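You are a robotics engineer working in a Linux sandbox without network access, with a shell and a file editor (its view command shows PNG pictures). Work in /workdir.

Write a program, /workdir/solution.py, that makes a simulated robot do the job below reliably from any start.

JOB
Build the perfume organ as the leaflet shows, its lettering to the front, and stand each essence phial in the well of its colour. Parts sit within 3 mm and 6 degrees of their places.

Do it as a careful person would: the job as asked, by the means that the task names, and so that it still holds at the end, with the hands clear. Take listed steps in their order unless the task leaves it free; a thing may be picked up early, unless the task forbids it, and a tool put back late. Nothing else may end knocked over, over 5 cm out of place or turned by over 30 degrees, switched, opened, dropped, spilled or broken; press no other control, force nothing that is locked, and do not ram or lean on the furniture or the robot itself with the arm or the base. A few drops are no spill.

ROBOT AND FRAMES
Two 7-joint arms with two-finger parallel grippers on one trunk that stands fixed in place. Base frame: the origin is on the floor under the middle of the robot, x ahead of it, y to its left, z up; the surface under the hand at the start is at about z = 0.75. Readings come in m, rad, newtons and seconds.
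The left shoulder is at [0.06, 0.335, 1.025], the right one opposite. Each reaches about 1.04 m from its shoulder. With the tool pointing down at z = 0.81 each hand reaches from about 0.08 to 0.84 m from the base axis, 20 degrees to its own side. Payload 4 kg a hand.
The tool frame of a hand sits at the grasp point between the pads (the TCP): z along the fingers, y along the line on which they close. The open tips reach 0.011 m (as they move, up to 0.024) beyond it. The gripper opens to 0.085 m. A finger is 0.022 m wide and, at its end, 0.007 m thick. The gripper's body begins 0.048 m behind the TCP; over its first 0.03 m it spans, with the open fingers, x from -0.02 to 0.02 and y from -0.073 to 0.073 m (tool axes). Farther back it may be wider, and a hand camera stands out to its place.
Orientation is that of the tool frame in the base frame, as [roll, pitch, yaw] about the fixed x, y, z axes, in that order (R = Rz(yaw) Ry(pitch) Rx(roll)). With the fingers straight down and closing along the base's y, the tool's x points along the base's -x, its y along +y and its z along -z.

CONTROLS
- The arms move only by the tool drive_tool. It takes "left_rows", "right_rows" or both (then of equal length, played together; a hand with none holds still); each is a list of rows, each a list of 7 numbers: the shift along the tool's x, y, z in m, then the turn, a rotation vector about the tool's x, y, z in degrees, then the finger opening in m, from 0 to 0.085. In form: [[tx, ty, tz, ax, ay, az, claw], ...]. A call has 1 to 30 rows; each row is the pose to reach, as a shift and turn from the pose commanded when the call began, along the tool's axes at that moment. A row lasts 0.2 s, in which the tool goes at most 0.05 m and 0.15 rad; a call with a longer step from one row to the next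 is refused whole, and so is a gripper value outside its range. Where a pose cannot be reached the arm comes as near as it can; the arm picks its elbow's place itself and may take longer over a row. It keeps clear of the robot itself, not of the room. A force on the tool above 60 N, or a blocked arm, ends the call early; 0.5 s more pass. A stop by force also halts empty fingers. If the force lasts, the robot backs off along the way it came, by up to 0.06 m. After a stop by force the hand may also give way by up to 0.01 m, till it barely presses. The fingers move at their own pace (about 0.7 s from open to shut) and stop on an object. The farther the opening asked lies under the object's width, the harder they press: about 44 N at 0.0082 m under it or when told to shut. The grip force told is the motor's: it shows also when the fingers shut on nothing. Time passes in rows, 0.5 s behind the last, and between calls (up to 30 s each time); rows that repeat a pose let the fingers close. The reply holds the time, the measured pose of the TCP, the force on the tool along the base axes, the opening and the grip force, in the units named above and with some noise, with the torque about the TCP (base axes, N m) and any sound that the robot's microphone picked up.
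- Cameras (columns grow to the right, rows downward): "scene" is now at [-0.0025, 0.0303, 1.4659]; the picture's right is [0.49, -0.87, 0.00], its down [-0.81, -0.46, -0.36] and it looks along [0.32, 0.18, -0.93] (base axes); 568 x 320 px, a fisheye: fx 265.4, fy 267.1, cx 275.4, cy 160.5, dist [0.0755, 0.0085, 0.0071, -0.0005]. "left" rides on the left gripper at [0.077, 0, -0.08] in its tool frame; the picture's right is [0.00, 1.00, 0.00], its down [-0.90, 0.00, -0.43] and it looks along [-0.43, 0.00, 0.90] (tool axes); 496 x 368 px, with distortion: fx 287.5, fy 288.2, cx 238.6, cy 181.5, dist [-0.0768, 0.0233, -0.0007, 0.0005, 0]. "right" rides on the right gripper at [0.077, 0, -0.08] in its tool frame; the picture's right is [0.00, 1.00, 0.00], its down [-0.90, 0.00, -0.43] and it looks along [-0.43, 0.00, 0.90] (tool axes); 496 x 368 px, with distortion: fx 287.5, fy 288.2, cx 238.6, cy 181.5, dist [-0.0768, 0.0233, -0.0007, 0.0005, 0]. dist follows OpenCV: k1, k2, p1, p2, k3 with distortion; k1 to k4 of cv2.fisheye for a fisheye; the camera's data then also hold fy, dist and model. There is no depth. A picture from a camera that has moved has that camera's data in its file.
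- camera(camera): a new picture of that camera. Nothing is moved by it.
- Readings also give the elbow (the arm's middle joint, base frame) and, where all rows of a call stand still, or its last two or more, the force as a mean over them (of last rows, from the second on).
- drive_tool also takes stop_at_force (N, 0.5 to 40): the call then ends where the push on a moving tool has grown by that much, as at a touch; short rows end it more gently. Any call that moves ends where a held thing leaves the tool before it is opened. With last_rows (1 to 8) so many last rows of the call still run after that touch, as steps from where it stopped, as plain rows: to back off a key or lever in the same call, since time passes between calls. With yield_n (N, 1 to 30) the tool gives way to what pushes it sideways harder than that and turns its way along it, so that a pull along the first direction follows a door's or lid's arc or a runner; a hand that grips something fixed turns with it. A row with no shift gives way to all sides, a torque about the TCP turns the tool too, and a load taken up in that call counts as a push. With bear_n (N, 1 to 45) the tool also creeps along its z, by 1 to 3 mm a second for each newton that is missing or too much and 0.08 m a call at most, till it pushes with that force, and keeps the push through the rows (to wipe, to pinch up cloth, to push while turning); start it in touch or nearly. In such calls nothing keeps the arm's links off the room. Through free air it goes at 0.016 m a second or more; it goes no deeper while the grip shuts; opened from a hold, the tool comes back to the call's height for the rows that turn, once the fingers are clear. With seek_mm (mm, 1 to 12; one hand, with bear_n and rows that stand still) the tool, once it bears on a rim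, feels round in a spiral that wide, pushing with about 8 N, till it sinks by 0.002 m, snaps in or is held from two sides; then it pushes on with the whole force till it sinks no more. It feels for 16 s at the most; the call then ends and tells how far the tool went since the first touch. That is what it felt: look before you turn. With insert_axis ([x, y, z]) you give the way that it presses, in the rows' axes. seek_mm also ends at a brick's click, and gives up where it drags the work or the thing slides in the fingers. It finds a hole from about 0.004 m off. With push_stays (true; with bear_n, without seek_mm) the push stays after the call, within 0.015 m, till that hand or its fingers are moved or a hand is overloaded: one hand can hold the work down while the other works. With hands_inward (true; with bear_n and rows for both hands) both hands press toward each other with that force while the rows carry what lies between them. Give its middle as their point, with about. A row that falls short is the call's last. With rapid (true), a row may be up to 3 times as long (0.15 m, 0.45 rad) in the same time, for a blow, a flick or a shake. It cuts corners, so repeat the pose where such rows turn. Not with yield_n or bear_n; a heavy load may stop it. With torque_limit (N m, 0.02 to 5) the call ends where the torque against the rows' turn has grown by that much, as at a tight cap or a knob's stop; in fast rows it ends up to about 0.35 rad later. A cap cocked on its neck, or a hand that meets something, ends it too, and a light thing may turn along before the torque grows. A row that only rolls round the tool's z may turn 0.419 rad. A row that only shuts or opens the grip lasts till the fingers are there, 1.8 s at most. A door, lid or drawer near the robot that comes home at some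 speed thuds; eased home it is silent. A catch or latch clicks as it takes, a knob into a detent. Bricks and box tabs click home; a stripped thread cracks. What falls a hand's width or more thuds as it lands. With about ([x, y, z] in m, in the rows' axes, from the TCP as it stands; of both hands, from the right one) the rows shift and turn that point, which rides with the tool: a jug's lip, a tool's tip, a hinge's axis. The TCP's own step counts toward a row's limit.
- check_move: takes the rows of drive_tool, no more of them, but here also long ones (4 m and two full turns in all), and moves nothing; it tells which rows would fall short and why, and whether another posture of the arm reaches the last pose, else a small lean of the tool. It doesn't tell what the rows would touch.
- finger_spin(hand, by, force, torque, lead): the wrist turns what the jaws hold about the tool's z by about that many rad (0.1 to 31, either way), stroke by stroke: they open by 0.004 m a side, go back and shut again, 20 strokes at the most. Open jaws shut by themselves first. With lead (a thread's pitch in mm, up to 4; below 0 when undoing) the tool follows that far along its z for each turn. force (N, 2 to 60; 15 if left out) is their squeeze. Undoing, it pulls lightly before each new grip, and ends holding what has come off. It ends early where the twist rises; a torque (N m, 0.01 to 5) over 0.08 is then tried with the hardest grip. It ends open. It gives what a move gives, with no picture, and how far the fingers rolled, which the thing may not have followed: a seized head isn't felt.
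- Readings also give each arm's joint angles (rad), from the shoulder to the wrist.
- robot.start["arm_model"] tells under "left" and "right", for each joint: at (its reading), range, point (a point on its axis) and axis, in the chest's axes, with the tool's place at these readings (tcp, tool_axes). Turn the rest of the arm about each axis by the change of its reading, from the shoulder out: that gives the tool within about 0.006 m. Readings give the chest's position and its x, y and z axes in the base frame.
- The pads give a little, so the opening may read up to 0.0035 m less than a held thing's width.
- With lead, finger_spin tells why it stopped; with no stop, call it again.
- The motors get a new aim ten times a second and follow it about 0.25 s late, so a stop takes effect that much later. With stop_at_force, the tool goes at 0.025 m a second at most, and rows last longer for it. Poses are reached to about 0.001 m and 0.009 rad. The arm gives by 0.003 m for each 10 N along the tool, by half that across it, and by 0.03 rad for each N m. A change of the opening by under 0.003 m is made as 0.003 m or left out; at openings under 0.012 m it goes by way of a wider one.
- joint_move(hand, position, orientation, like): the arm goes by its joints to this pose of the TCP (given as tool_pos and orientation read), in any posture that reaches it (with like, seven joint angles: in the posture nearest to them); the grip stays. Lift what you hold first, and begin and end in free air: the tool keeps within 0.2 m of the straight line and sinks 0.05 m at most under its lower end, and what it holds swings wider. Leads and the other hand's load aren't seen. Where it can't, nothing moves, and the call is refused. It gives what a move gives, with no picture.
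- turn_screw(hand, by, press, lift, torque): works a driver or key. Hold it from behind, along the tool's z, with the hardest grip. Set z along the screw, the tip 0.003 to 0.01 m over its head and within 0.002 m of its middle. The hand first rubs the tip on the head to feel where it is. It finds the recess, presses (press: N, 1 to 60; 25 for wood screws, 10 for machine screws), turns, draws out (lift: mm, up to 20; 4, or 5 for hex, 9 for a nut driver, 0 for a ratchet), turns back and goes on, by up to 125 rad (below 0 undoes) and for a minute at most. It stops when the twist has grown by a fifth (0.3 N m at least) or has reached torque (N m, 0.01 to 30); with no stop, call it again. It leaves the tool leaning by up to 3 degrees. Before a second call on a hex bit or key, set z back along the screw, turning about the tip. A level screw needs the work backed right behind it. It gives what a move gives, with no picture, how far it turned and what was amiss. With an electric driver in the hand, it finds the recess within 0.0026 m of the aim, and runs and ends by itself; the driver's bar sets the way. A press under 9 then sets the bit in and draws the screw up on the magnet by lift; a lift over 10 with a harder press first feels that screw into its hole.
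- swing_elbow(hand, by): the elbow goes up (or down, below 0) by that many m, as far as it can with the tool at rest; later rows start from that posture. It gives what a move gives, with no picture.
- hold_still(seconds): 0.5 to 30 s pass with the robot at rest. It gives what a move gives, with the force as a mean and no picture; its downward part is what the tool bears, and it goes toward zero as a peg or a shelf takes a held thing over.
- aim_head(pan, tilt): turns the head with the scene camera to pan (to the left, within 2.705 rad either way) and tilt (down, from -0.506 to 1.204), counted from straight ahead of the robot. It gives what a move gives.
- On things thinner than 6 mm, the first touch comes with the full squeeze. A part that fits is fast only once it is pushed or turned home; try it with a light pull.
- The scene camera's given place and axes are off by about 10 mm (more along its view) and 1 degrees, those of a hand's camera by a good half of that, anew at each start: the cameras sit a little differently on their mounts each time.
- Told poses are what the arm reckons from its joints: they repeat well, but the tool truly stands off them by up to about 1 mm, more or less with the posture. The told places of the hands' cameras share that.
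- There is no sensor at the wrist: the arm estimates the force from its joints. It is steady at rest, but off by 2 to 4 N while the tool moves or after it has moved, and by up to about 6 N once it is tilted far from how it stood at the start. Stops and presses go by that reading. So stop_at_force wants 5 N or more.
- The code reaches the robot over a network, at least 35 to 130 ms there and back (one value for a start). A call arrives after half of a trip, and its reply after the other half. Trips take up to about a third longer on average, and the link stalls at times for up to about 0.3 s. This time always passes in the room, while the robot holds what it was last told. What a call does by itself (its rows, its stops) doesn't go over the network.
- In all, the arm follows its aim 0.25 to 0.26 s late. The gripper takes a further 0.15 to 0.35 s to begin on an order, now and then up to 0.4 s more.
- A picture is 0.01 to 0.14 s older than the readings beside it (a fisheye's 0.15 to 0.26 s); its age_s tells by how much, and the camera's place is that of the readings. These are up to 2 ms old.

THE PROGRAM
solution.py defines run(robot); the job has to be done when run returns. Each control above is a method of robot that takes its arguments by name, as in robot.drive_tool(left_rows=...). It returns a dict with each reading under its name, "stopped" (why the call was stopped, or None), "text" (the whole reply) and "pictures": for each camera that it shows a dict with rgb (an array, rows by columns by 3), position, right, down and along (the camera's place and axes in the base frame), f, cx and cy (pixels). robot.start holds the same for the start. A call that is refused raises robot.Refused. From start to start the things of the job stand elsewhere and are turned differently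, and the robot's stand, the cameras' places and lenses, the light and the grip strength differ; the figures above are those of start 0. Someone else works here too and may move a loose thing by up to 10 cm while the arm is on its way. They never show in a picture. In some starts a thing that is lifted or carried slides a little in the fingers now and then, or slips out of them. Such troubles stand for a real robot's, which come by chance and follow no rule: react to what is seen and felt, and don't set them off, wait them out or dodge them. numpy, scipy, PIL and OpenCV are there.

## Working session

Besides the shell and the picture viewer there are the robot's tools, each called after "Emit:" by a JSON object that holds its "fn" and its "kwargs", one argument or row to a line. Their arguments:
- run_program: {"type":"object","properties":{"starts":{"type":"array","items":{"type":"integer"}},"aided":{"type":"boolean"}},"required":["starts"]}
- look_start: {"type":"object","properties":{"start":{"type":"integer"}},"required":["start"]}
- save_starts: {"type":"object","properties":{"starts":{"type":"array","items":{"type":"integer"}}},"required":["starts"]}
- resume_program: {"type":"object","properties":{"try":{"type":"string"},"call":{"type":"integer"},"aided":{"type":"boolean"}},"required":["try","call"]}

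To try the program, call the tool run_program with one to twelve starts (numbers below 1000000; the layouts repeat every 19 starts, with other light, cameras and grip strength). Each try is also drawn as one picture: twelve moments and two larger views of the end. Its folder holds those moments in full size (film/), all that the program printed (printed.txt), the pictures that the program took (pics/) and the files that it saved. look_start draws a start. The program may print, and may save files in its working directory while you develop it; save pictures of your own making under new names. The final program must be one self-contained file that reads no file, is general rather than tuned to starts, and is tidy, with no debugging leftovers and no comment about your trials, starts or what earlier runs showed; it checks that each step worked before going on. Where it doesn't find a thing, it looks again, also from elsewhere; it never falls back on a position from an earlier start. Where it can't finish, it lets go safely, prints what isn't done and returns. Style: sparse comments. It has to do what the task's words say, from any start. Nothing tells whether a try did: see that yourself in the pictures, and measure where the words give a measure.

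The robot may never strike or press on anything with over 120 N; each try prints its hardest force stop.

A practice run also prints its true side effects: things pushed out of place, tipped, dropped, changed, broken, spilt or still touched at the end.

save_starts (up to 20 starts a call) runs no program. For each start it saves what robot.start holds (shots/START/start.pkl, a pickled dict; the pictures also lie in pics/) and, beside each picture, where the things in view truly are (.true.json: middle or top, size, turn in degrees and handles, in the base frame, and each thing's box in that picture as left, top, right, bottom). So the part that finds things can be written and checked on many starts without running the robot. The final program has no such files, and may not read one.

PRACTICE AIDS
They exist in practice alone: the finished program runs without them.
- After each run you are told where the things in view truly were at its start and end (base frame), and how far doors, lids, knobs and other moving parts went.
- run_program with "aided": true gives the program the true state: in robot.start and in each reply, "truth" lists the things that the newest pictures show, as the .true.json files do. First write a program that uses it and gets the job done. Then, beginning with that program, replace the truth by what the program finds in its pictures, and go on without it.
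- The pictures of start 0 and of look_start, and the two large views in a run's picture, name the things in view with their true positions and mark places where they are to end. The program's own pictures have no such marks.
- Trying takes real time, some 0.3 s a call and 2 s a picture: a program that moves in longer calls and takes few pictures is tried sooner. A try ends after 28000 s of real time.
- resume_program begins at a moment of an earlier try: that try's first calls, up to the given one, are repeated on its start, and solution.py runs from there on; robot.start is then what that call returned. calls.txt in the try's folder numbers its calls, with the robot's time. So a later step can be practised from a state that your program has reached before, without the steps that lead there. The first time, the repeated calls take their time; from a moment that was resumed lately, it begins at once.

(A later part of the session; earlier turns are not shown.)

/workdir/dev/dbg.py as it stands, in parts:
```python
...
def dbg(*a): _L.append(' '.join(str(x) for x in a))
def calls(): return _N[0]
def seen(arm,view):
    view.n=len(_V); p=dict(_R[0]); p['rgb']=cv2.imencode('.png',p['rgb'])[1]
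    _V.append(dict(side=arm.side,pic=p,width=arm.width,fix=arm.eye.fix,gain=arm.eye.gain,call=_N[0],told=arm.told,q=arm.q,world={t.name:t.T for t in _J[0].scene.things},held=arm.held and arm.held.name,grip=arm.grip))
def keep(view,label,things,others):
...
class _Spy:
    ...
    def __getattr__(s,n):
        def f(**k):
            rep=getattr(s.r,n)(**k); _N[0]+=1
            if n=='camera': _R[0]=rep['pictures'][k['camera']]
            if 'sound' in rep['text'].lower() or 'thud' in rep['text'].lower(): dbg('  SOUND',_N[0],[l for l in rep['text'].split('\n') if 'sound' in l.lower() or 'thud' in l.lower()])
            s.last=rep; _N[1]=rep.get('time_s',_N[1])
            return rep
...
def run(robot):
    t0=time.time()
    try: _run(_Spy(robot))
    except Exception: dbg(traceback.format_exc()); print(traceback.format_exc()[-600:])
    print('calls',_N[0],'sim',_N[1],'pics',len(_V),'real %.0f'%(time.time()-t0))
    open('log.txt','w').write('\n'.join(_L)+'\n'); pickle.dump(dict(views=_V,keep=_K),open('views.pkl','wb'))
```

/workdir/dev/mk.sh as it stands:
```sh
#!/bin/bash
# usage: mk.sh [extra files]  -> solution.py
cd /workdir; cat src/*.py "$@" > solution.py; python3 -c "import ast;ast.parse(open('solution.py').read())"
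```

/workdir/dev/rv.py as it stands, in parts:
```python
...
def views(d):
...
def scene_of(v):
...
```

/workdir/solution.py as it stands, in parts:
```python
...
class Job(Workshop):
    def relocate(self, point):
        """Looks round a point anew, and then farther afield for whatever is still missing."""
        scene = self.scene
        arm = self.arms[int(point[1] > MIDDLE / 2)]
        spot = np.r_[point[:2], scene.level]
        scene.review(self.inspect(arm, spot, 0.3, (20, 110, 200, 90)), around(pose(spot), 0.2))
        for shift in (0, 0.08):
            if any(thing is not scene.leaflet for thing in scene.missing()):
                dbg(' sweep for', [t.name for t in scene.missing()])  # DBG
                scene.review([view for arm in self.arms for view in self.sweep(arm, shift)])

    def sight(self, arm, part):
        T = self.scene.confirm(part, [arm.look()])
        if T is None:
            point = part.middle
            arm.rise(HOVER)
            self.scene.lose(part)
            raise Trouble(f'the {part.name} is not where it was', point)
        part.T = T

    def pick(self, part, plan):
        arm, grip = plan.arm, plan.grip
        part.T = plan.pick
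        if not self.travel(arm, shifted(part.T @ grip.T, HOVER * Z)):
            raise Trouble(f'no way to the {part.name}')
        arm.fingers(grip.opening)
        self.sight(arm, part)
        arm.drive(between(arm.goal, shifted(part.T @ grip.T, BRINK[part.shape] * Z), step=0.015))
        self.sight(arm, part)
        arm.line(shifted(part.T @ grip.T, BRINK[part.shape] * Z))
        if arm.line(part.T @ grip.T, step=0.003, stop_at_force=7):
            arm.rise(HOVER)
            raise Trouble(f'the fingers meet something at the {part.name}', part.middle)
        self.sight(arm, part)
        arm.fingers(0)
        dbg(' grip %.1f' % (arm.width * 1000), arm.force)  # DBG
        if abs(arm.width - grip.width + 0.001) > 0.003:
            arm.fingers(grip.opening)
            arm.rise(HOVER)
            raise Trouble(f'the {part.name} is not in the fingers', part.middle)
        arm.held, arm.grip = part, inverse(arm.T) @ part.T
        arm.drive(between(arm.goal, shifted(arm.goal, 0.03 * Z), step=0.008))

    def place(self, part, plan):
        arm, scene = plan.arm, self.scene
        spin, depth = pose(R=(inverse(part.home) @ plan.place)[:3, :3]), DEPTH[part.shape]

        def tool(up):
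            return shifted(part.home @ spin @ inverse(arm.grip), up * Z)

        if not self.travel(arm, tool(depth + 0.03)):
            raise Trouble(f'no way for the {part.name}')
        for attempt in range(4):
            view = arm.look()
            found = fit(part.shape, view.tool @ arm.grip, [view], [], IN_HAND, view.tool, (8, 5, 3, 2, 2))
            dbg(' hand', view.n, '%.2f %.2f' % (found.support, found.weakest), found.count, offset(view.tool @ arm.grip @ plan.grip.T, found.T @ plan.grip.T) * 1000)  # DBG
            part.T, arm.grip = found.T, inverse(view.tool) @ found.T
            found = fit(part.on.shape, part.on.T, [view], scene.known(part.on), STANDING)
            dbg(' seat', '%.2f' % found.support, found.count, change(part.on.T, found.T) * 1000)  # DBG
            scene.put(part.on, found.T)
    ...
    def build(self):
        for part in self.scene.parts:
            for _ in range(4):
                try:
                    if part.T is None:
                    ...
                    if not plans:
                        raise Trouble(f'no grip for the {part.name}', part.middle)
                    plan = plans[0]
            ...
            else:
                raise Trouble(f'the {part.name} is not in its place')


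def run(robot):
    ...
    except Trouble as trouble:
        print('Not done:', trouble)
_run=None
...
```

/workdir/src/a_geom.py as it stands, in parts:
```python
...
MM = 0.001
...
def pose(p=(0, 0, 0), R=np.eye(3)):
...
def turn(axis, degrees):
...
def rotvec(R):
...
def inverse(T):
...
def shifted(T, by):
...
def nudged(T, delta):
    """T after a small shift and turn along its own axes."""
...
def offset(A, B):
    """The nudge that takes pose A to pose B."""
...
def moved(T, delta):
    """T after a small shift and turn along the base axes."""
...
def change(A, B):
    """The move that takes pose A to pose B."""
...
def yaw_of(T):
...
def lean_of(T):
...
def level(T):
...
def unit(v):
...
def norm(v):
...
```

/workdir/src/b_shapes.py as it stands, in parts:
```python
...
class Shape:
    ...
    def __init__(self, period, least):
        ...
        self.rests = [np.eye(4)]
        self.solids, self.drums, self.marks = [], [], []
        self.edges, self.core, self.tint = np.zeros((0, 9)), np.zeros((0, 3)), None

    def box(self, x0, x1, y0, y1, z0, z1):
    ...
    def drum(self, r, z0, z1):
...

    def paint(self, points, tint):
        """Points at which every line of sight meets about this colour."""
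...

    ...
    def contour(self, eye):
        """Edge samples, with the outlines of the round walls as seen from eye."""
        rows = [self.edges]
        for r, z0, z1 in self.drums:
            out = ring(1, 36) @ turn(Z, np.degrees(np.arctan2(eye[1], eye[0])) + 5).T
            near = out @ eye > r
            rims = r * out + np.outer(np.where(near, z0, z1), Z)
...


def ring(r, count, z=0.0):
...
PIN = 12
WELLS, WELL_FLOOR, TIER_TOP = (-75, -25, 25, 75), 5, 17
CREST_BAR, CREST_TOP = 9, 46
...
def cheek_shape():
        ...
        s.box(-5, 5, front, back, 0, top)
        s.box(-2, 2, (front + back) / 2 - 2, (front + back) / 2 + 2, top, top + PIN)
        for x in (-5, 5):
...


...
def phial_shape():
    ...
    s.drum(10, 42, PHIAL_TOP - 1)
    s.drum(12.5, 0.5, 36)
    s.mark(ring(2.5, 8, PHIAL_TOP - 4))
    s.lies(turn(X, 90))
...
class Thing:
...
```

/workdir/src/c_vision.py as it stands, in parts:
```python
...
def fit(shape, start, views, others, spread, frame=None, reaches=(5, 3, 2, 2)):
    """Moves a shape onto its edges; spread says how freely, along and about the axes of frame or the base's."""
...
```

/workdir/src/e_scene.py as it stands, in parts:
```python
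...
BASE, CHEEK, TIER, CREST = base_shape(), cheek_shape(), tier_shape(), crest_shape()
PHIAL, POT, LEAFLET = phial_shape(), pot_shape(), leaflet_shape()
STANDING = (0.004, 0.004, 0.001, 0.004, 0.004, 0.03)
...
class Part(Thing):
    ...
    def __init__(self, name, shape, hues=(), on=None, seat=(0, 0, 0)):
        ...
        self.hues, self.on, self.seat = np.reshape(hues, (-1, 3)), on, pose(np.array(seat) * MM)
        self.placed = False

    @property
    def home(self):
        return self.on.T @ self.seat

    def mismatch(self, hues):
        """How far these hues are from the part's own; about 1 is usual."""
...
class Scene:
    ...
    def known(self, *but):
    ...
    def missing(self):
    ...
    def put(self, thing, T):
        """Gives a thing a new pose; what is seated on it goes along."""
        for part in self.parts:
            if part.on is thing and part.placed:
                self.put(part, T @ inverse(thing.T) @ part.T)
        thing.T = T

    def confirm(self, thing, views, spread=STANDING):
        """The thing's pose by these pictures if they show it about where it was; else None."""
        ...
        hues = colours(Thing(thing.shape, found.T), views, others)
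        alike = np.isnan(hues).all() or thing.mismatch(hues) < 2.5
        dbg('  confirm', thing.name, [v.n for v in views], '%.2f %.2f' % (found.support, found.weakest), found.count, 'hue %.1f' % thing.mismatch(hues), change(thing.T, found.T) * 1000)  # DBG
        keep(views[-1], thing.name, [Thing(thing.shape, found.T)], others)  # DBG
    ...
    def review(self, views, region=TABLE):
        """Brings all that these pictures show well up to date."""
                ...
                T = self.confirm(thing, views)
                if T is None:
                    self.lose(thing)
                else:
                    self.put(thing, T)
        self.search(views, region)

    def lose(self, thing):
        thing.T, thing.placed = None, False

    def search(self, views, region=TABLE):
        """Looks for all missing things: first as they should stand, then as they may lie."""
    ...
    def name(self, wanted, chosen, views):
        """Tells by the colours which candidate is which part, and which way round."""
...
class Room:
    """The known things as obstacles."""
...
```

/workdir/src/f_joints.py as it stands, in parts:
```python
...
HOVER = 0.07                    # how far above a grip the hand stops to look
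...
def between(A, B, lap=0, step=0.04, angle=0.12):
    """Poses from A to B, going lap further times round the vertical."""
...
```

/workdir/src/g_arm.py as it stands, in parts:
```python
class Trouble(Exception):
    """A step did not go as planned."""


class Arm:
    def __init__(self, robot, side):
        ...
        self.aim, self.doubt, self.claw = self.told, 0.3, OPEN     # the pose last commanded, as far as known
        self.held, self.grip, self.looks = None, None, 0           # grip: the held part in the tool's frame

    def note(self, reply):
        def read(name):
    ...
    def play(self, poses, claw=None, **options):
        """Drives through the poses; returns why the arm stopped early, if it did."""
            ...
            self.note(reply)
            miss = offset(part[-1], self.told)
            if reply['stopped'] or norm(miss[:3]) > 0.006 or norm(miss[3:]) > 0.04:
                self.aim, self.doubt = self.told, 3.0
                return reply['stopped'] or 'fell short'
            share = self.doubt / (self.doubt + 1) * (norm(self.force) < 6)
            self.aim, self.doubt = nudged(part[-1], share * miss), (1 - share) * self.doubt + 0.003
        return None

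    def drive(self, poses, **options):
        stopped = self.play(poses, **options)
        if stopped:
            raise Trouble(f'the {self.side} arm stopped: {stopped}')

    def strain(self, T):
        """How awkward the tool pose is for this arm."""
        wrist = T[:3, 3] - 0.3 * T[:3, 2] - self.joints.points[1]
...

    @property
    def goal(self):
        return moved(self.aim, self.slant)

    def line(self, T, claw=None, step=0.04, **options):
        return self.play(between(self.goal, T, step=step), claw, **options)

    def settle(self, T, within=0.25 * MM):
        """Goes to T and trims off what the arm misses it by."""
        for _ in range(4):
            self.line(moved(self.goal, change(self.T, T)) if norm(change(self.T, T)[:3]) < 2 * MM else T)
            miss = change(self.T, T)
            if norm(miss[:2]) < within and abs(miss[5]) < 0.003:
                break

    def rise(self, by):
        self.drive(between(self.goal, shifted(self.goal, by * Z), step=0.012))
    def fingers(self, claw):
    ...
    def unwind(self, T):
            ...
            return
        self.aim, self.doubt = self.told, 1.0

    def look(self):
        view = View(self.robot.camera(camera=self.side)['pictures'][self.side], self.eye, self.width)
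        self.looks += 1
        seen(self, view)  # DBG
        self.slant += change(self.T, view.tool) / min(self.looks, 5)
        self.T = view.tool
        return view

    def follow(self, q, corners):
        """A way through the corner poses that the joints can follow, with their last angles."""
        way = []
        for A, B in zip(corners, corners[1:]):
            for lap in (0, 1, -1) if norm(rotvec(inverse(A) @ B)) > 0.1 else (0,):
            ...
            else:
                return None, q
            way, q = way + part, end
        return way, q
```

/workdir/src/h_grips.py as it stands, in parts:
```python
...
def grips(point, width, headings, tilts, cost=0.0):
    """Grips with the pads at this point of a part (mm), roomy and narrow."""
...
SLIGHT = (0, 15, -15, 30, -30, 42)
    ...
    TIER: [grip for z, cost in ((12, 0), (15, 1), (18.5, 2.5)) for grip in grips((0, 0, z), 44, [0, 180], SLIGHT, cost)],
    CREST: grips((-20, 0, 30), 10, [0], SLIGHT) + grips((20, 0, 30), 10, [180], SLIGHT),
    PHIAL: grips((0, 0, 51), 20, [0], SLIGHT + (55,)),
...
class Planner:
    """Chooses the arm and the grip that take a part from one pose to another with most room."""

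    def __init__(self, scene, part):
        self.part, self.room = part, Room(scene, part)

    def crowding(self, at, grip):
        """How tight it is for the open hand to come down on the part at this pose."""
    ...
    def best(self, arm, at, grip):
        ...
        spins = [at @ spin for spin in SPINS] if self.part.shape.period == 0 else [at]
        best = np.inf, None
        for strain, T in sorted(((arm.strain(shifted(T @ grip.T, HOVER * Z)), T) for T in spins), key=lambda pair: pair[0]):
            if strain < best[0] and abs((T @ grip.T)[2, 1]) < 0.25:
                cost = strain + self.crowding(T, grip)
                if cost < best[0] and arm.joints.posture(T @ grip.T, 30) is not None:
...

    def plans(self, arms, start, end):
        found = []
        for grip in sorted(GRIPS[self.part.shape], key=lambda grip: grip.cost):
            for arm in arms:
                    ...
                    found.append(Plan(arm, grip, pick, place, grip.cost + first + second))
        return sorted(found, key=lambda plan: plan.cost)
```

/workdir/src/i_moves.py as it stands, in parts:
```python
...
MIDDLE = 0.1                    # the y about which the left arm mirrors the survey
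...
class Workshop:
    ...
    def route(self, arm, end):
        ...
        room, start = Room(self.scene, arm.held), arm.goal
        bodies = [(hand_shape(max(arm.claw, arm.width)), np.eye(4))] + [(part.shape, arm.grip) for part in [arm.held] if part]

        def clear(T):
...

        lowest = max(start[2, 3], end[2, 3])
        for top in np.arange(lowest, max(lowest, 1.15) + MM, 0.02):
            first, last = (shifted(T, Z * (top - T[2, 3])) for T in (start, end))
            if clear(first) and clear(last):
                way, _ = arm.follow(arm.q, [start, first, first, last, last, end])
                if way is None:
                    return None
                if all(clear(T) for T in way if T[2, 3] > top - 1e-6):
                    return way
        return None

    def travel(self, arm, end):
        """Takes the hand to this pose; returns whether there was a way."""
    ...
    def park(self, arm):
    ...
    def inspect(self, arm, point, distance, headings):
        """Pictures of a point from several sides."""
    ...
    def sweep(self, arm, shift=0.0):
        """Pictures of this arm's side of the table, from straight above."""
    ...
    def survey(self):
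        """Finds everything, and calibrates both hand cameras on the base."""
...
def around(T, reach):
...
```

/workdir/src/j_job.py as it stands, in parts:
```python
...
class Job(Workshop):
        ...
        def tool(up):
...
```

View /workdir/v/a.png

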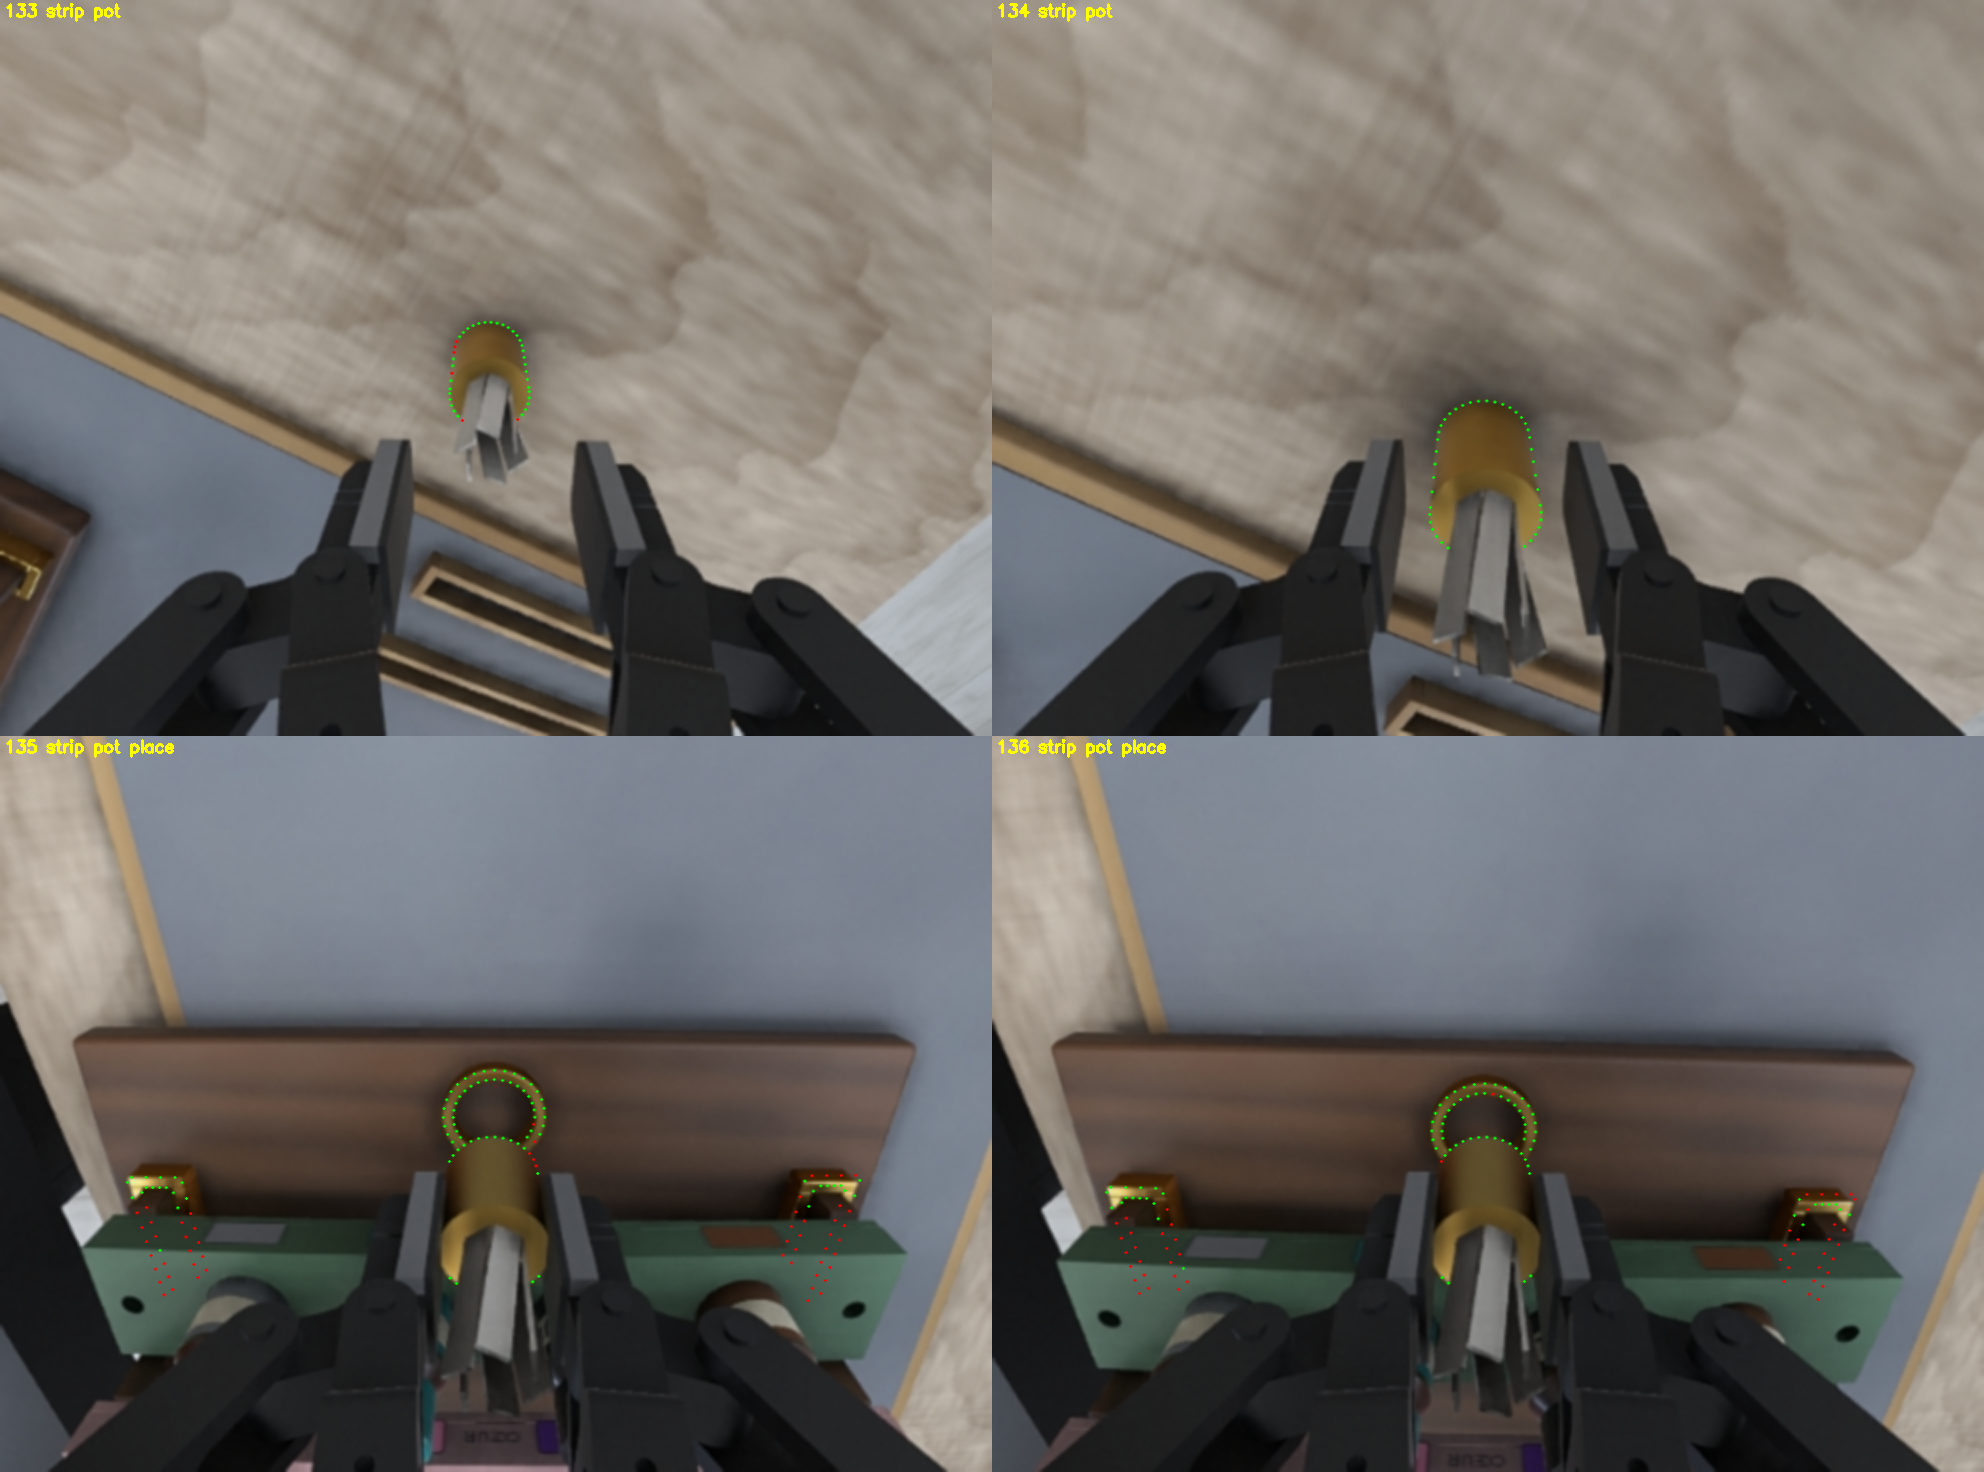

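```bash
cd /workdir && python3 - <<'E'
def sub(f,*pairs):
    s=open(f).read()
    for a,b in zip(pairs[::2],pairs[1::2]):
        assert s.count(a)==1,(f,a,s.count(a)); s=s.replace(a,b)
    open(f,'w').write(s)
open('dev/sub.py','w').write('''def sub(f,*pairs):
    f='/workdir/src/'+f if not f.startswith(('/','dev/')) else f
    s=open(f).read()
    for a,b in zip(pairs[::2],pairs[1::2]):
        assert s.count(a)==1,(f,a,s.count(a)); s=s.replace(a,b)
    open(f,'w').write(s)
''')
sub('src/b_shapes.py',
"self.solids, self.drums, self.marks = [], [], []","self.solids, self.drums, self.bands, self.marks = [], [], [], []",
"""    def paint(self""","""    def band(self, r, z, above=0):
        \"\"\"A line round a wall, made out from close by; above is 1 where it is brighter above, -1 where darker.\"\"\"
        self.bands.append((r * MM, z * MM, above))

    def paint(self""",
"""        rows = [self.edges]
        for r, z0, z1 in self.drums:
            out = ring(1, 36) @ turn(Z, np.degrees(np.arctan2(eye[1], eye[0])) + 5).T
""","""        rows, out = [self.edges], ring(1, 36) @ turn(Z, np.degrees(np.arctan2(eye[1], eye[0])) + 5).T
        for r, z, above in self.bands if norm(eye) < 0.24 else ():
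            front = out[(unit(eye - r * out - z * Z) * out).sum(1) > 0.25]
            rows.append(np.c_[r * front + z * Z, np.cross(Z, front), 0 * front + above * Z])
        for r, z0, z1 in self.drums:
""",
"""    s.drum(12.5, 0.5, 36)
""","""    s.drum(12.5, 0.8, 36)
    for z, above in ((7.4, 0), (20.2, 1), (30.1, -1), (33.9, 0)):
        s.band(12.5, z, above)
""",
"s.box(-2, 2, (front + back) / 2 - 2, (front + back) / 2 + 2, top, top + PIN)","s.box(-2.5, 2.5, (front + back) / 2 - 2.5, (front + back) / 2 + 2.5, top, top + PIN)",
"WELLS, WELL_FLOOR, TIER_TOP = (-75, -25, 25, 75), 5, 17","WELLS, WELL_FLOOR, TIER_TOP = (-75, -25, 25, 75), 4.3, 16.6",
)
E
cat > dev/t7.py <<'E'
exec(open('/workdir/dev/rv.py').read().split("if __name__")[0])
V=views('runs/012_start30'); done=set()
for v in V:
    if v.label.endswith('phial place') and v.label not in done:
        done.add(v.label); p=V[v.n-1]; S=scene_of(p); name=v.label[:-6]
        vs=V[v.n-3:v.n]; oth=[t for t in S.known() if t.name!=name]
        T=level(p.keep[0].T); T[2,3]=.7591
        f=fit(PHIAL,T,vs,oth,(.004,.004,.003,1e-5,1e-5,1e-5)); f1=fit(PHIAL,T,[p],oth,STANDING)
        g=inverse(p.tool)@f1.T; o=[]
        for sp in ((0.001,0.001,0.001,0.004,0.004,0.004),(0.003,0.001,0.002,0.004,0.03,0.004),(0.005,0.001,0.005,0.004,0.2,0.004)):
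            h=fit(PHIAL,v.tool@g,[v],[],sp,v.tool,(5,3,2,2)); d=inverse(v.tool)@h.T
            o.append('%.2f %s %5.0f'%(h.support,(d[:3,3]-g[:3,3])*1000,rotvec(d[:3,:3]@g[:3,:3].T)[1]*1000))
        print('%-7s z %.1f %.1f s %.2f'%(name[:6],f.T[2,3]*1000,f1.T[2,3]*1000,f1.support),' | '.join(o))
E
python3 dev/t7.py
```

```text
yellow  z 759.4 759.2 s 0.93 0.99 [-0.14  0.02  0.21]    -1 | 0.95 [-0.18  0.03  0.12]    -4 | 0.98 [-0.2   0.03  0.13]    -4
green   z 758.9 759.1 s 0.90 0.85 [ 0.09 -0.13  0.08]    -0 | 0.85 [ 0.1  -0.13 -0.02]    -2 | 0.85 [ 0.12 -0.13 -0.08]    -2
white   z 759.4 759.3 s 0.72 0.70 [0.14 0.02 0.04]    -1 | 0.70 [ 0.14  0.01 -0.2 ]    -5 | 0.71 [ 0.16  0.01 -0.32]    -7
orange  z 759.5 759.3 s 0.91 0.92 [-0.02 -0.3   0.02]    -0 | 0.90 [-0.02 -0.31 -0.05]    -2 | 0.91 [-0.01 -0.31 -0.07]    -2
red ph  z 758.9 759.1 s 0.92 0.90 [0.01 0.05 0.1 ]    -0 | 0.91 [-0.    0.06  0.06]    -1 | 0.90 [0.   0.05 0.04]    -1
purple  z 759.4 759.4 s 0.92 0.87 [-0.06 -0.08  0.11]    -0 | 0.88 [-0.1  -0.09  0.15]    -1 | 0.87 [-0.11 -0.08  0.17]    -1
pink p  z 759.5 759.4 s 0.92 0.91 [-1.09 -0.02  0.11]    -2 | 0.91 [-1.23 -0.02  0.1 ]    -7 | 0.91 [-1.23 -0.02  0.09]    -7
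blue p  z 758.7 758.8 s 0.93 0.86 [ 0.01 -0.31 -0.04]     0 | 0.87 [ 0.04 -0.31 -0.06]     1 | 0.87 [ 0.04 -0.31 -0.04]     1
brown   z 759.2 759.1 s 0.87 0.79 [ 0.11 -0.04 -0.23]    -0 | 0.79 [ 0.19 -0.04 -0.54]    -3 | 0.79 [ 0.23 -0.05 -0.72]    -5
black   z 758.7 758.9 s 0.90 0.91 [-0.21 -0.68 -0.19]    -0 | 0.91 [-0.2  -0.69 -0.29]    -2 | 0.91 [-0.19 -0.69 -0.36]    -3
teal p  z 759.1 759.1 s 0.93 0.89 [ 0.06 -0.02  0.02]    -0 | 0.88 [ 0.09 -0.02 -0.19]    -3 | 0.88 [ 0.12 -0.02 -0.25]    -3
grey p  z 759.3 759.1 s 0.89 0.91 [ 0.07 -0.18  0.02]    -1 | 0.91 [ 0.12 -0.19 -0.3 ]    -5 | 0.90 [ 0.15 -0.18 -0.39]    -6
```

```bash
cd /workdir && cat > /tmp/e1.py <<'E'
exec(open('/workdir/dev/sub.py').read())
sub('g_arm.py',
'''    """A step did not go as planned."""
''','''    """A step did not go as planned; point, if given, is where to look anew."""

    def __init__(self, what, point=None):
        super().__init__(what)
        self.point = point
''',
'''        self.held, self.grip, self.looks = None, None, 0           # grip: the held part in the tool's frame
''','''        self.looks = 0
        self.held, self.hold, self.grip = None, None, None          # hold: the held part's pose in the tool's frame
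''',
'''            miss = offset(part[-1], self.told)
            if reply['stopped'] or norm(miss[:3]) > 0.006 or norm(miss[3:]) > 0.04:
                self.aim, self.doubt = self.told, 3.0
                return reply['stopped'] or 'fell short'
''','''            miss = offset(part[-1], self.told)
            if reply['stopped'] or 'bear_n' in options or norm(miss[:3]) > 0.006 or norm(miss[3:]) > 0.04:
                self.aim, self.doubt = self.told, 3.0
                self.check_hold()
                return reply['stopped'] or 'fell short'
''',
'''(1 - share) * self.doubt + 0.003
        return None
''','''(1 - share) * self.doubt + 0.003
            self.check_hold()
        return None

    def check_hold(self):
        if self.held and self.width < self.grip.width - 0.0045:
            part, self.held = self.held, None
            part.T = None
            raise Trouble(f'the {part.name} slipped out of the fingers', self.T[:3, 3])
''',
'''    def settle(self, T, within=0.25 * MM):
        """Goes to T and trims off what the arm misses it by."""
        for _ in range(4):
            self.line(moved(self.goal, change(self.T, T)) if norm(change(self.T, T)[:3]) < 2 * MM else T)
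            miss = change(self.T, T)
            if norm(miss[:2]) < within and abs(miss[5]) < 0.003:
                break

''','''    def sink(self, T, step=0.003, force=7):
        """Goes down to T, or to a touch; any shift aside is made at once."""
        drop = self.goal[2, 3] - T[2, 3]
        above = shifted(T, max(drop - 0.0015, 0) * Z)
        return self.play(between(self.goal, above, step=0.003) + between(above, T, step=step), stop_at_force=force)

''',
'''        self.aim, self.doubt = self.told, 1.0

    def look(self):
''','''        self.aim, self.doubt = self.told, 1.0
        self.check_hold()

    def look(self, exact=False):
        """exact: after a move straight up or down, which leaves the arm on its commanded pose."""
''',
'''        self.T = view.tool
''','''        self.T = view.tool
        if exact:
            self.aim, self.doubt = moved(self.T, -self.slant), 0.0
''')
sub('i_moves.py',
"[(part.shape, arm.grip) for part in [arm.held] if part]","[(part.shape, arm.hold) for part in [arm.held] if part]",
'''        lowest = max(start[2, 3], end[2, 3])
        for top in np.arange(lowest, max(lowest, 1.15) + MM, 0.02):
            first, last = (shifted(T, Z * (top - T[2, 3])) for T in (start, end))
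            if clear(first) and clear(last):
                way, _ = arm.follow(arm.q, [start, first, first, last, last, end])
                if way is None:
                    return None
                if all(clear(T) for T in way if T[2, 3] > top - 1e-6):
                    return way
        return None
''','''        for detour in (0, 1):
            for top in np.arange(min(start[2, 3], end[2, 3], 1.15), 1.16, 0.02):
                first, last = (shifted(T, Z * max(top - T[2, 3], 0)) for T in (start, end))
                if clear(first) and clear(last):
                    via = between(first, last, step=10, angle=10)[:0]
                    if detour:
                        half = between(first, last, step=norm(last[:3, 3] - first[:3, 3]) / 1.5 + MM, angle=10)[0]
                        via = [shifted(half, X * (0.46 - half[0, 3]))]
                    legs = arm.follow(arm.q, [start, first, *via, last, end])
                    if legs is None:
                        break
                    if all(clear(T) for leg in legs[1:-1] for T in leg):
                        return [T for leg in legs for T in leg]
        return None
'''.replace("via = between(first, last, step=10, angle=10)[:0]","via = []"),
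)
sub('g_arm.py',
'''        """A way through the corner poses that the joints can follow, with their last angles."""
        way = []
''','''        """The legs of a way through the corner poses that the joints can follow, or None."""
        legs = []
''',
'''                return None, q
            way, q = way + part, end
        return way, q''','''                return None
            legs, q = legs + [part], end
        return legs''')
sub('e_scene.py',
'''        self.placed = False

    @property
    def home(self):
        return self.on.T @ self.seat
''','''
    @property
    def home(self):
        return self.on.T @ self.seat

    @property
    def placed(self):
        if self.on is None or self.T is None or self.on.T is None:
            return False
        D = inverse(self.home) @ self.T
        return norm(D[:3, 3]) < 2.5 * MM and lean_of(D) < 4 and (abs(yaw_of(D)) < 4 or not self.shape.period)
''',
'''        for part in self.parts:
            if part.on is thing and part.placed:
                self.put(part, T @ inverse(thing.T) @ part.T)
''','''        for part in self.parts:
            if part.on is thing and part.placed:
                self.put(part, T @ inverse(thing.T) @ part.T)
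''',
"thing.mismatch(hues) < 2.5\n","thing.mismatch(hues) < 4\n",
'''                if T is None:
                    self.lose(thing)
                else:
                    self.put(thing, T)
        self.search(views, region)

    def lose(self, thing):
        thing.T, thing.placed = None, False
''','''                if T is None:
                    thing.T = None
                else:
                    self.put(thing, T)
        self.search(views, region)
''')
sub('h_grips.py',
"CREST: grips((-20, 0, 30), 10, [0], SLIGHT) + grips((20, 0, 30), 10, [180], SLIGHT),","CREST: grips((-20, 0, 30), 12, [0], SLIGHT) + grips((20, 0, 30), 12, [180], SLIGHT),",
'''    def __init__(self, scene, part):
        self.part, self.room = part, Room(scene, part)
''','''    def __init__(self, scene, part, shunned=()):
        self.part, self.room, self.shunned = part, Room(scene, part), shunned
''',
'''        best = np.inf, None
''','''        best = np.inf, None
        penalty = 3 * sum(plan.arm is arm and np.allclose(plan.grip.T[:3, :3], grip.T[:3, :3]) for plan in self.shunned)
''',
"cost = strain + self.crowding(T, grip)","cost = strain + penalty + self.crowding(T, grip)",
'''    def plans(self, arms, start, end):
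        found = []
''','''    def direct(self, arms, start, end):
        found = []
''',
"        return sorted(found, key=lambda plan: plan.cost)","        return min(found, key=lambda plan: plan.cost, default=None)")
E
python3 /tmp/e1.py && cat > src/j_job.py <<'E'

# ---------------------------------------------------------------- the job

# how far a part sinks into its seat
DEPTH = {CHEEK: 9 * MM, TIER: 12 * MM, CREST: 12 * MM, PHIAL: 12 * MM, POT: 8 * MM}
# how far above its grip the finger tips are still clear of a part
BRINK = {CHEEK: 0.04, TIER: 0.022, CREST: 0.032, PHIAL: 0.023, POT: 0.055}
FIRM = (0.001, 0.001, 0.0005, 0.002, 0.003, 0.002)
SLID = (0.006, 0.001, 0.006, 0.003, 0.15, 0.003)
SLIDES = [pose([x * MM, 0, z * MM], turn(Y, angle)) for x in (-5, 0, 5) for z in (0, 6) for angle in (-14, -7, 0, 7, 14)]
SEATED = (0.0015, 0.0015, 0.0005, 0.001, 0.001, 0.005)


class Job(Workshop):
    def relocate(self, point):
        """Looks round a point anew, and then farther afield for whatever is still missing."""
        scene = self.scene
        arm = min(self.arms, key=lambda arm: (arm.held is not None, -arm.sign * (point[1] - MIDDLE / 2)))
        spot = np.r_[point[:2], scene.level]
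        scene.review(self.inspect(arm, spot, 0.3, (20, 110, 200, 90)), around(pose(spot), 0.2))
        for shift in (0, 0.08):
            if any(thing is not scene.leaflet for thing in scene.missing()):
                dbg(' sweep for', [t.name for t in scene.missing()])  # DBG
                scene.review([view for arm in self.arms for view in self.sweep(arm, shift)])

    def sight(self, arm, part, exact=False):
        view = arm.look(exact)
        T = self.scene.confirm(part, [view])
        if T is None:
            point, part.T = part.middle, None
            raise Trouble(f'the {part.name} is not where it was', point)
        part.T = T

    def pick(self, part, plan):
        arm, grip = plan.arm, plan.grip
        part.T = plan.pick
        if not self.travel(arm, shifted(part.T @ grip.T, HOVER * Z)):
            raise Trouble(f'no way to the {part.name}')
        arm.fingers(grip.opening)
        self.sight(arm, part)
        arm.drive(between(arm.goal, shifted(part.T @ grip.T, BRINK[part.shape] * Z), step=0.015))
        self.sight(arm, part, exact=True)
        if arm.sink(part.T @ grip.T):
            raise Trouble(f'the fingers meet something at the {part.name}', part.middle)
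        self.sight(arm, part, exact=True)
        arm.fingers(0)
        dbg(' grip %.1f' % (arm.width * 1000), arm.force)  # DBG
        if abs(arm.width - grip.width + 0.001) > 0.003:
            arm.fingers(grip.opening)
            raise Trouble(f'the {part.name} is not in the fingers', part.middle)
        # The pads centre the part and square it up.
        slip = offset(part.T @ grip.T, arm.T) * [1, 0, 1, 0, 1, 0]
        arm.held, arm.grip, arm.hold = part, grip, inverse(nudged(grip.T, slip))
        arm.drive(between(arm.goal, shifted(arm.goal, 0.03 * Z), step=0.008))

    def gauge(self, arm):
        """Looks how the held part sits in the fingers, where it may have slid."""
        view, part = arm.look(exact=True), arm.held
        found = fit(part.shape, view.tool @ arm.hold, [view], [], FIRM, view.tool)
        slid = max((fit(part.shape, view.tool @ slide @ arm.hold, [view], [], SLID, view.tool, (8, 5, 3, 2, 2))
                    for slide in SLIDES), key=lambda f: (f.support - 0.4) * f.count)
        dbg(' hand', view.n, *['| %.2f %.2f %d %s' % (f.support, f.weakest, f.count, offset(view.tool, f.T @ inverse(arm.hold)) * 1000) for f in (found, slid)])  # DBG
        if (slid.support - 0.4) * slid.count > (found.support - 0.4) * found.count + 0.12 * found.count:
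            found = slid
            dbg(' SLID')  # DBG
        part.T, arm.hold = found.T, inverse(view.tool) @ found.T
        return view

    def place(self, part, plan):
        arm, scene, seat = plan.arm, self.scene, part.on
        spin, depth = pose(R=(inverse(part.home) @ plan.place)[:3, :3]), DEPTH[part.shape]

        def tool(up):
            return shifted(part.home @ spin @ inverse(arm.hold), up * Z)

        def height():
            return (arm.T @ arm.hold)[2, 3] - part.home[2, 3]

        def align():
            view = self.gauge(arm)
            found = fit(seat.shape, seat.T, [view], scene.known(seat), SEATED)
            dbg(' seat', '%.2f' % found.support, found.count, change(seat.T, found.T) * 1000)  # DBG
            keep(view, part.name + ' place', [part, Thing(seat.shape, found.T)], scene.known())  # DBG
            if found.support < 0.5 and found.count > 20:
                raise Trouble(f'the {seat.name} is not where it was', seat.middle)
            scene.put(seat, found.T)

        if not self.travel(arm, tool(depth + 0.04)):
            raise Trouble(f'no way for the {part.name}')
        for attempt in range(4):
            arm.drive(between(arm.goal, tool(depth + 0.025), step=0.012))
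            align()
            arm.drive(between(arm.goal, tool(depth + 0.02), step=0.012, angle=0.06))
            arm.sink(tool(depth + 0.004))
            align()
            stop = arm.sink(tool(-0.003), step=MM, force=6)
            dbg(' BLOCKED' if height() > 0.003 else ' in', offset(tool(0) @ arm.hold, arm.T @ arm.hold) * 1000, arm.force, stop and stop[:18])  # DBG
            if height() > 0.003 and attempt:
                stop = arm.play([arm.goal] * 3, bear_n=8, seek_mm=attempt + 1, insert_axis=(-arm.T[2, :3]).tolist())
                dbg(' SEEK', offset(tool(0) @ arm.hold, arm.T @ arm.hold) * 1000, arm.force, stop[:60])  # DBG
            if height() < 0.003:
                break
            arm.rise(0.012)
        else:
            raise Trouble(f'the {part.name} does not go in')
        self.release(arm, part.home @ spin)

    def release(self, arm, T):
        part, arm.held = arm.held, None
        part.T = T
        arm.fingers(arm.grip.opening)
        arm.rise(HOVER)
        self.sight(arm, part)

    def put_back(self, arm, T):
        self.travel(arm, shifted(T @ inverse(arm.hold), 0.04 * Z))
        arm.sink(shifted(T @ inverse(arm.hold), -0.003 * Z), step=0.002, force=6)
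        self.release(arm, T)

    def move(self, part, shunned):
        plan = Planner(self.scene, part, shunned).direct(self.arms, part.T, part.home)
        if plan is None:
            raise Trouble(f'no grip for the {part.name}', part.middle)
        dbg(part.name, plan.arm.side, '%.1f' % plan.cost, 'call', calls())  # DBG
        try:
            self.pick(part, plan)
            self.place(part, plan)
        except Trouble as trouble:
            dbg('TROUBLE', calls(), trouble.args, plan.arm.T[:3, 3] * 1000, self.robot.stop)  # DBG
            if part.T is not None:
                shunned.append(plan)
            if plan.arm.held:
                self.put_back(plan.arm, plan.pick)
            raise

    def build(self):
        scene = self.scene
        tries, shunned = collections.Counter(), collections.defaultdict(list)
        while True:
            part = next((part for part in scene.parts if not part.placed), None)
            if part is None:
                return
            tries[part] += 1
            if tries[part] > 4:
                raise Trouble(f'the {part.name} is not in its place')
            try:
                if part.T is None:
                    self.relocate(scene.base.middle)
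                else:
                    self.move(part, shunned[part])
            except Trouble as trouble:
                print(trouble)
                if trouble.point is not None:
                    self.relocate(trouble.point)


def run(robot):
    job = Job(robot)
    try:
        job.survey()
        job.build()
        for arm in job.arms:
            job.park(arm)
    except Trouble as trouble:
        print('Not done:', trouble)
E
python3 - <<'E'
exec(open('/workdir/dev/sub.py').read())
sub('dev/dbg.py',"grip=arm.grip))","grip=arm.hold))",
"s.last=rep;","s.last=rep; s.stop=rep.get('stopped') if n!='camera' else getattr(s,'stop',None); _T.append((_N[0],n,rep.get('time_s'),rep.get('stopped'),[rep.get(a+b) for a in ('left_','right_') for b in ('tool_pos','width','contact_force')]));",
"_L=[];","_T=[]; _L=[];","keep=_K)","keep=_K,calls=_T)")
E
dev/mk.sh dev/dbg.py
```

```text
(no output)
```

Emit:
{"fn": "run_program", "kwargs": {
  "starts": [19,20]
}}

```text
start 19: the program ran to its end; ended at 614 s after 310 calls; force stops 0; side effects: none; picture: runs/014_start19/film.png
truly, at the start (base frame, m): organ base middle [0.388, 0.1, 0.77], turned -90.0 degrees; stepped cheek middle [0.476, -0.218, 0.845], turned -180.0 degrees; stepped cheek middle [0.528, -0.218, 0.845], turned -180.0 degrees; green tier middle [0.379, 0.39, 0.767], turned -90.0 degrees; brown essence phial middle [0.361, -0.272, 0.788], turned -69.0 degrees; black essence phial middle [0.303, -0.213, 0.788], turned -134.0 degrees; teal essence phial middle [0.419, -0.154, 0.788], turned -43.0 degrees; grey essence phial middle [0.361, -0.095, 0.788], turned -108.0 degrees; pink tier middle [0.455, 0.39, 0.767], turned -90.0 degrees; red essence phial middle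 [0.303, -0.095, 0.788], turned -160.0 degrees; purple essence phial middle [0.419, -0.272, 0.788], turned -17.0 degrees; pink essence phial middle [0.361, -0.154, 0.788], turned -95.0 degrees; blue essence phial middle [0.313, -0.26, 0.788], turned 116.0 degrees; cream tier middle [0.239, 0.363, 0.764], turned -91.0 degrees; yellow essence phial middle [0.419, -0.213, 0.788], turned -30.0 degrees; green essence phial middle [0.361, -0.213, 0.788], turned -82.0 degrees
truly, at the end (base frame, m): organ base middle [0.389, 0.1, 0.77], turned -90.0 degrees; stepped cheek middle [0.411, 0.224, 0.859], turned -90.0 degrees; stepped cheek middle [0.411, 0.001, 0.859], turned -90.0 degrees; green tier middle [0.354, 0.103, 0.803], turned -90.0 degrees; brown essence phial middle [0.361, -0.272, 0.788], turned -69.0 degrees; black essence phial middle [0.303, -0.213, 0.788], turned -134.0 degrees; teal essence phial middle [0.419, -0.154, 0.788], turned -43.0 degrees; grey essence phial middle [0.361, -0.095, 0.788], turned -108.0 degrees; pink tier middle [0.402, 0.108, 0.834], turned -90.0 degrees; red essence phial middle [0.303, -0.095, 0.788], turned -160.0 degrees; purple essence phial middle [0.419, -0.272, 0.788], turned -17.0 degrees; pink essence phial middle [0.361, -0.154, 0.788], turned -95.0 degrees; blue essence phial middle [0.313, -0.26, 0.788], turned 116.0 degrees; cream tier middle [0.45, 0.113, 0.866], turned -90.0 degrees; yellow essence phial middle [0.451, 0.188, 0.89], turned 0.0 degrees; green essence phial middle [0.364, -0.203, 0.772], turned 29.0 degrees
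the yellow phial is not where it was
the green phial is not where it was
no grip for the green phial
no grip for the green phial
no grip for the green phial
Not done: the green phial is not in its place
calls 310 sim 613.8 pics 107 real 346

start 20: the program ran to its end; ended at 361 s after 197 calls; force stops 0; side effects: or crest is still touched; picture: runs/014_start20/film.png
truly, at the start (base frame, m): organ base middle [0.469, -0.009, 0.77], turned 83.0 degrees; stepped cheek middle [0.506, -0.324, 0.845], turned 180.0 degrees; stepped cheek middle [0.558, -0.324, 0.845], turned 180.0 degrees; green tier middle [0.41, 0.284, 0.767], turned -90.0 degrees; brown essence phial middle [0.391, -0.378, 0.788], turned -69.0 degrees; black essence phial middle [0.333, -0.319, 0.788], turned -134.0 degrees; teal essence phial middle [0.449, -0.26, 0.788], turned -43.0 degrees; grey essence phial middle [0.4, -0.208, 0.788], turned 140.0 degrees; pink tier middle [0.486, 0.284, 0.767], turned -90.0 degrees; red essence phial middle [0.333, -0.201, 0.788], turned -160.0 degrees; purple essence phial middle [0.449, -0.378, 0.788], turned -17.0 degrees; pink essence phial middle [0.391, -0.26, 0.788], turned -95.0 degrees; blue essence phial middle [0.333, -0.378, 0.788], turned -121.0 degrees; cream tier middle [0.334, 0.284, 0.767], turned -90.0 degrees; yellow essence phial middle [0.452, -0.306, 0.788], turned 68.0 degrees; green essence phial middle [0.391, -0.319, 0.788], turned -82.0 degrees
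truly, at the end (base frame, m): organ base middle [0.468, -0.008, 0.77], turned 83.0 degrees; stepped cheek middle [0.432, -0.131, 0.858], turned 83.0 degrees; stepped cheek middle [0.483, 0.085, 0.876], turned 80.0 degrees; green tier middle [0.508, -0.017, 0.808], turned 81.0 degrees; brown essence phial middle [0.391, -0.378, 0.788], turned -69.0 degrees; black essence phial middle [0.333, -0.319, 0.788], turned -134.0 degrees; teal essence phial middle [0.449, -0.26, 0.788], turned -43.0 degrees; grey essence phial middle [0.4, -0.208, 0.788], turned 140.0 degrees; pink tier middle [0.464, -0.019, 0.845], turned 79.0 degrees; red essence phial middle [0.333, -0.201, 0.788], turned -160.0 degrees; purple essence phial middle [0.449, -0.378, 0.788], turned -17.0 degrees; pink essence phial middle [0.391, -0.26, 0.788], turned -95.0 degrees; blue essence phial middle [0.333, -0.378, 0.788], turned -121.0 degrees; cream tier middle [0.421, -0.02, 0.882], turned 76.0 degrees; yellow essence phial middle [0.452, -0.306, 0.788], turned 68.0 degrees; green essence phial middle [0.391, -0.319, 0.788], turned -82.0 degrees
the crest is not where it was
Not done: the right arm stopped: fell short
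calls 197 sim 361.4 pics 67 real 212
```

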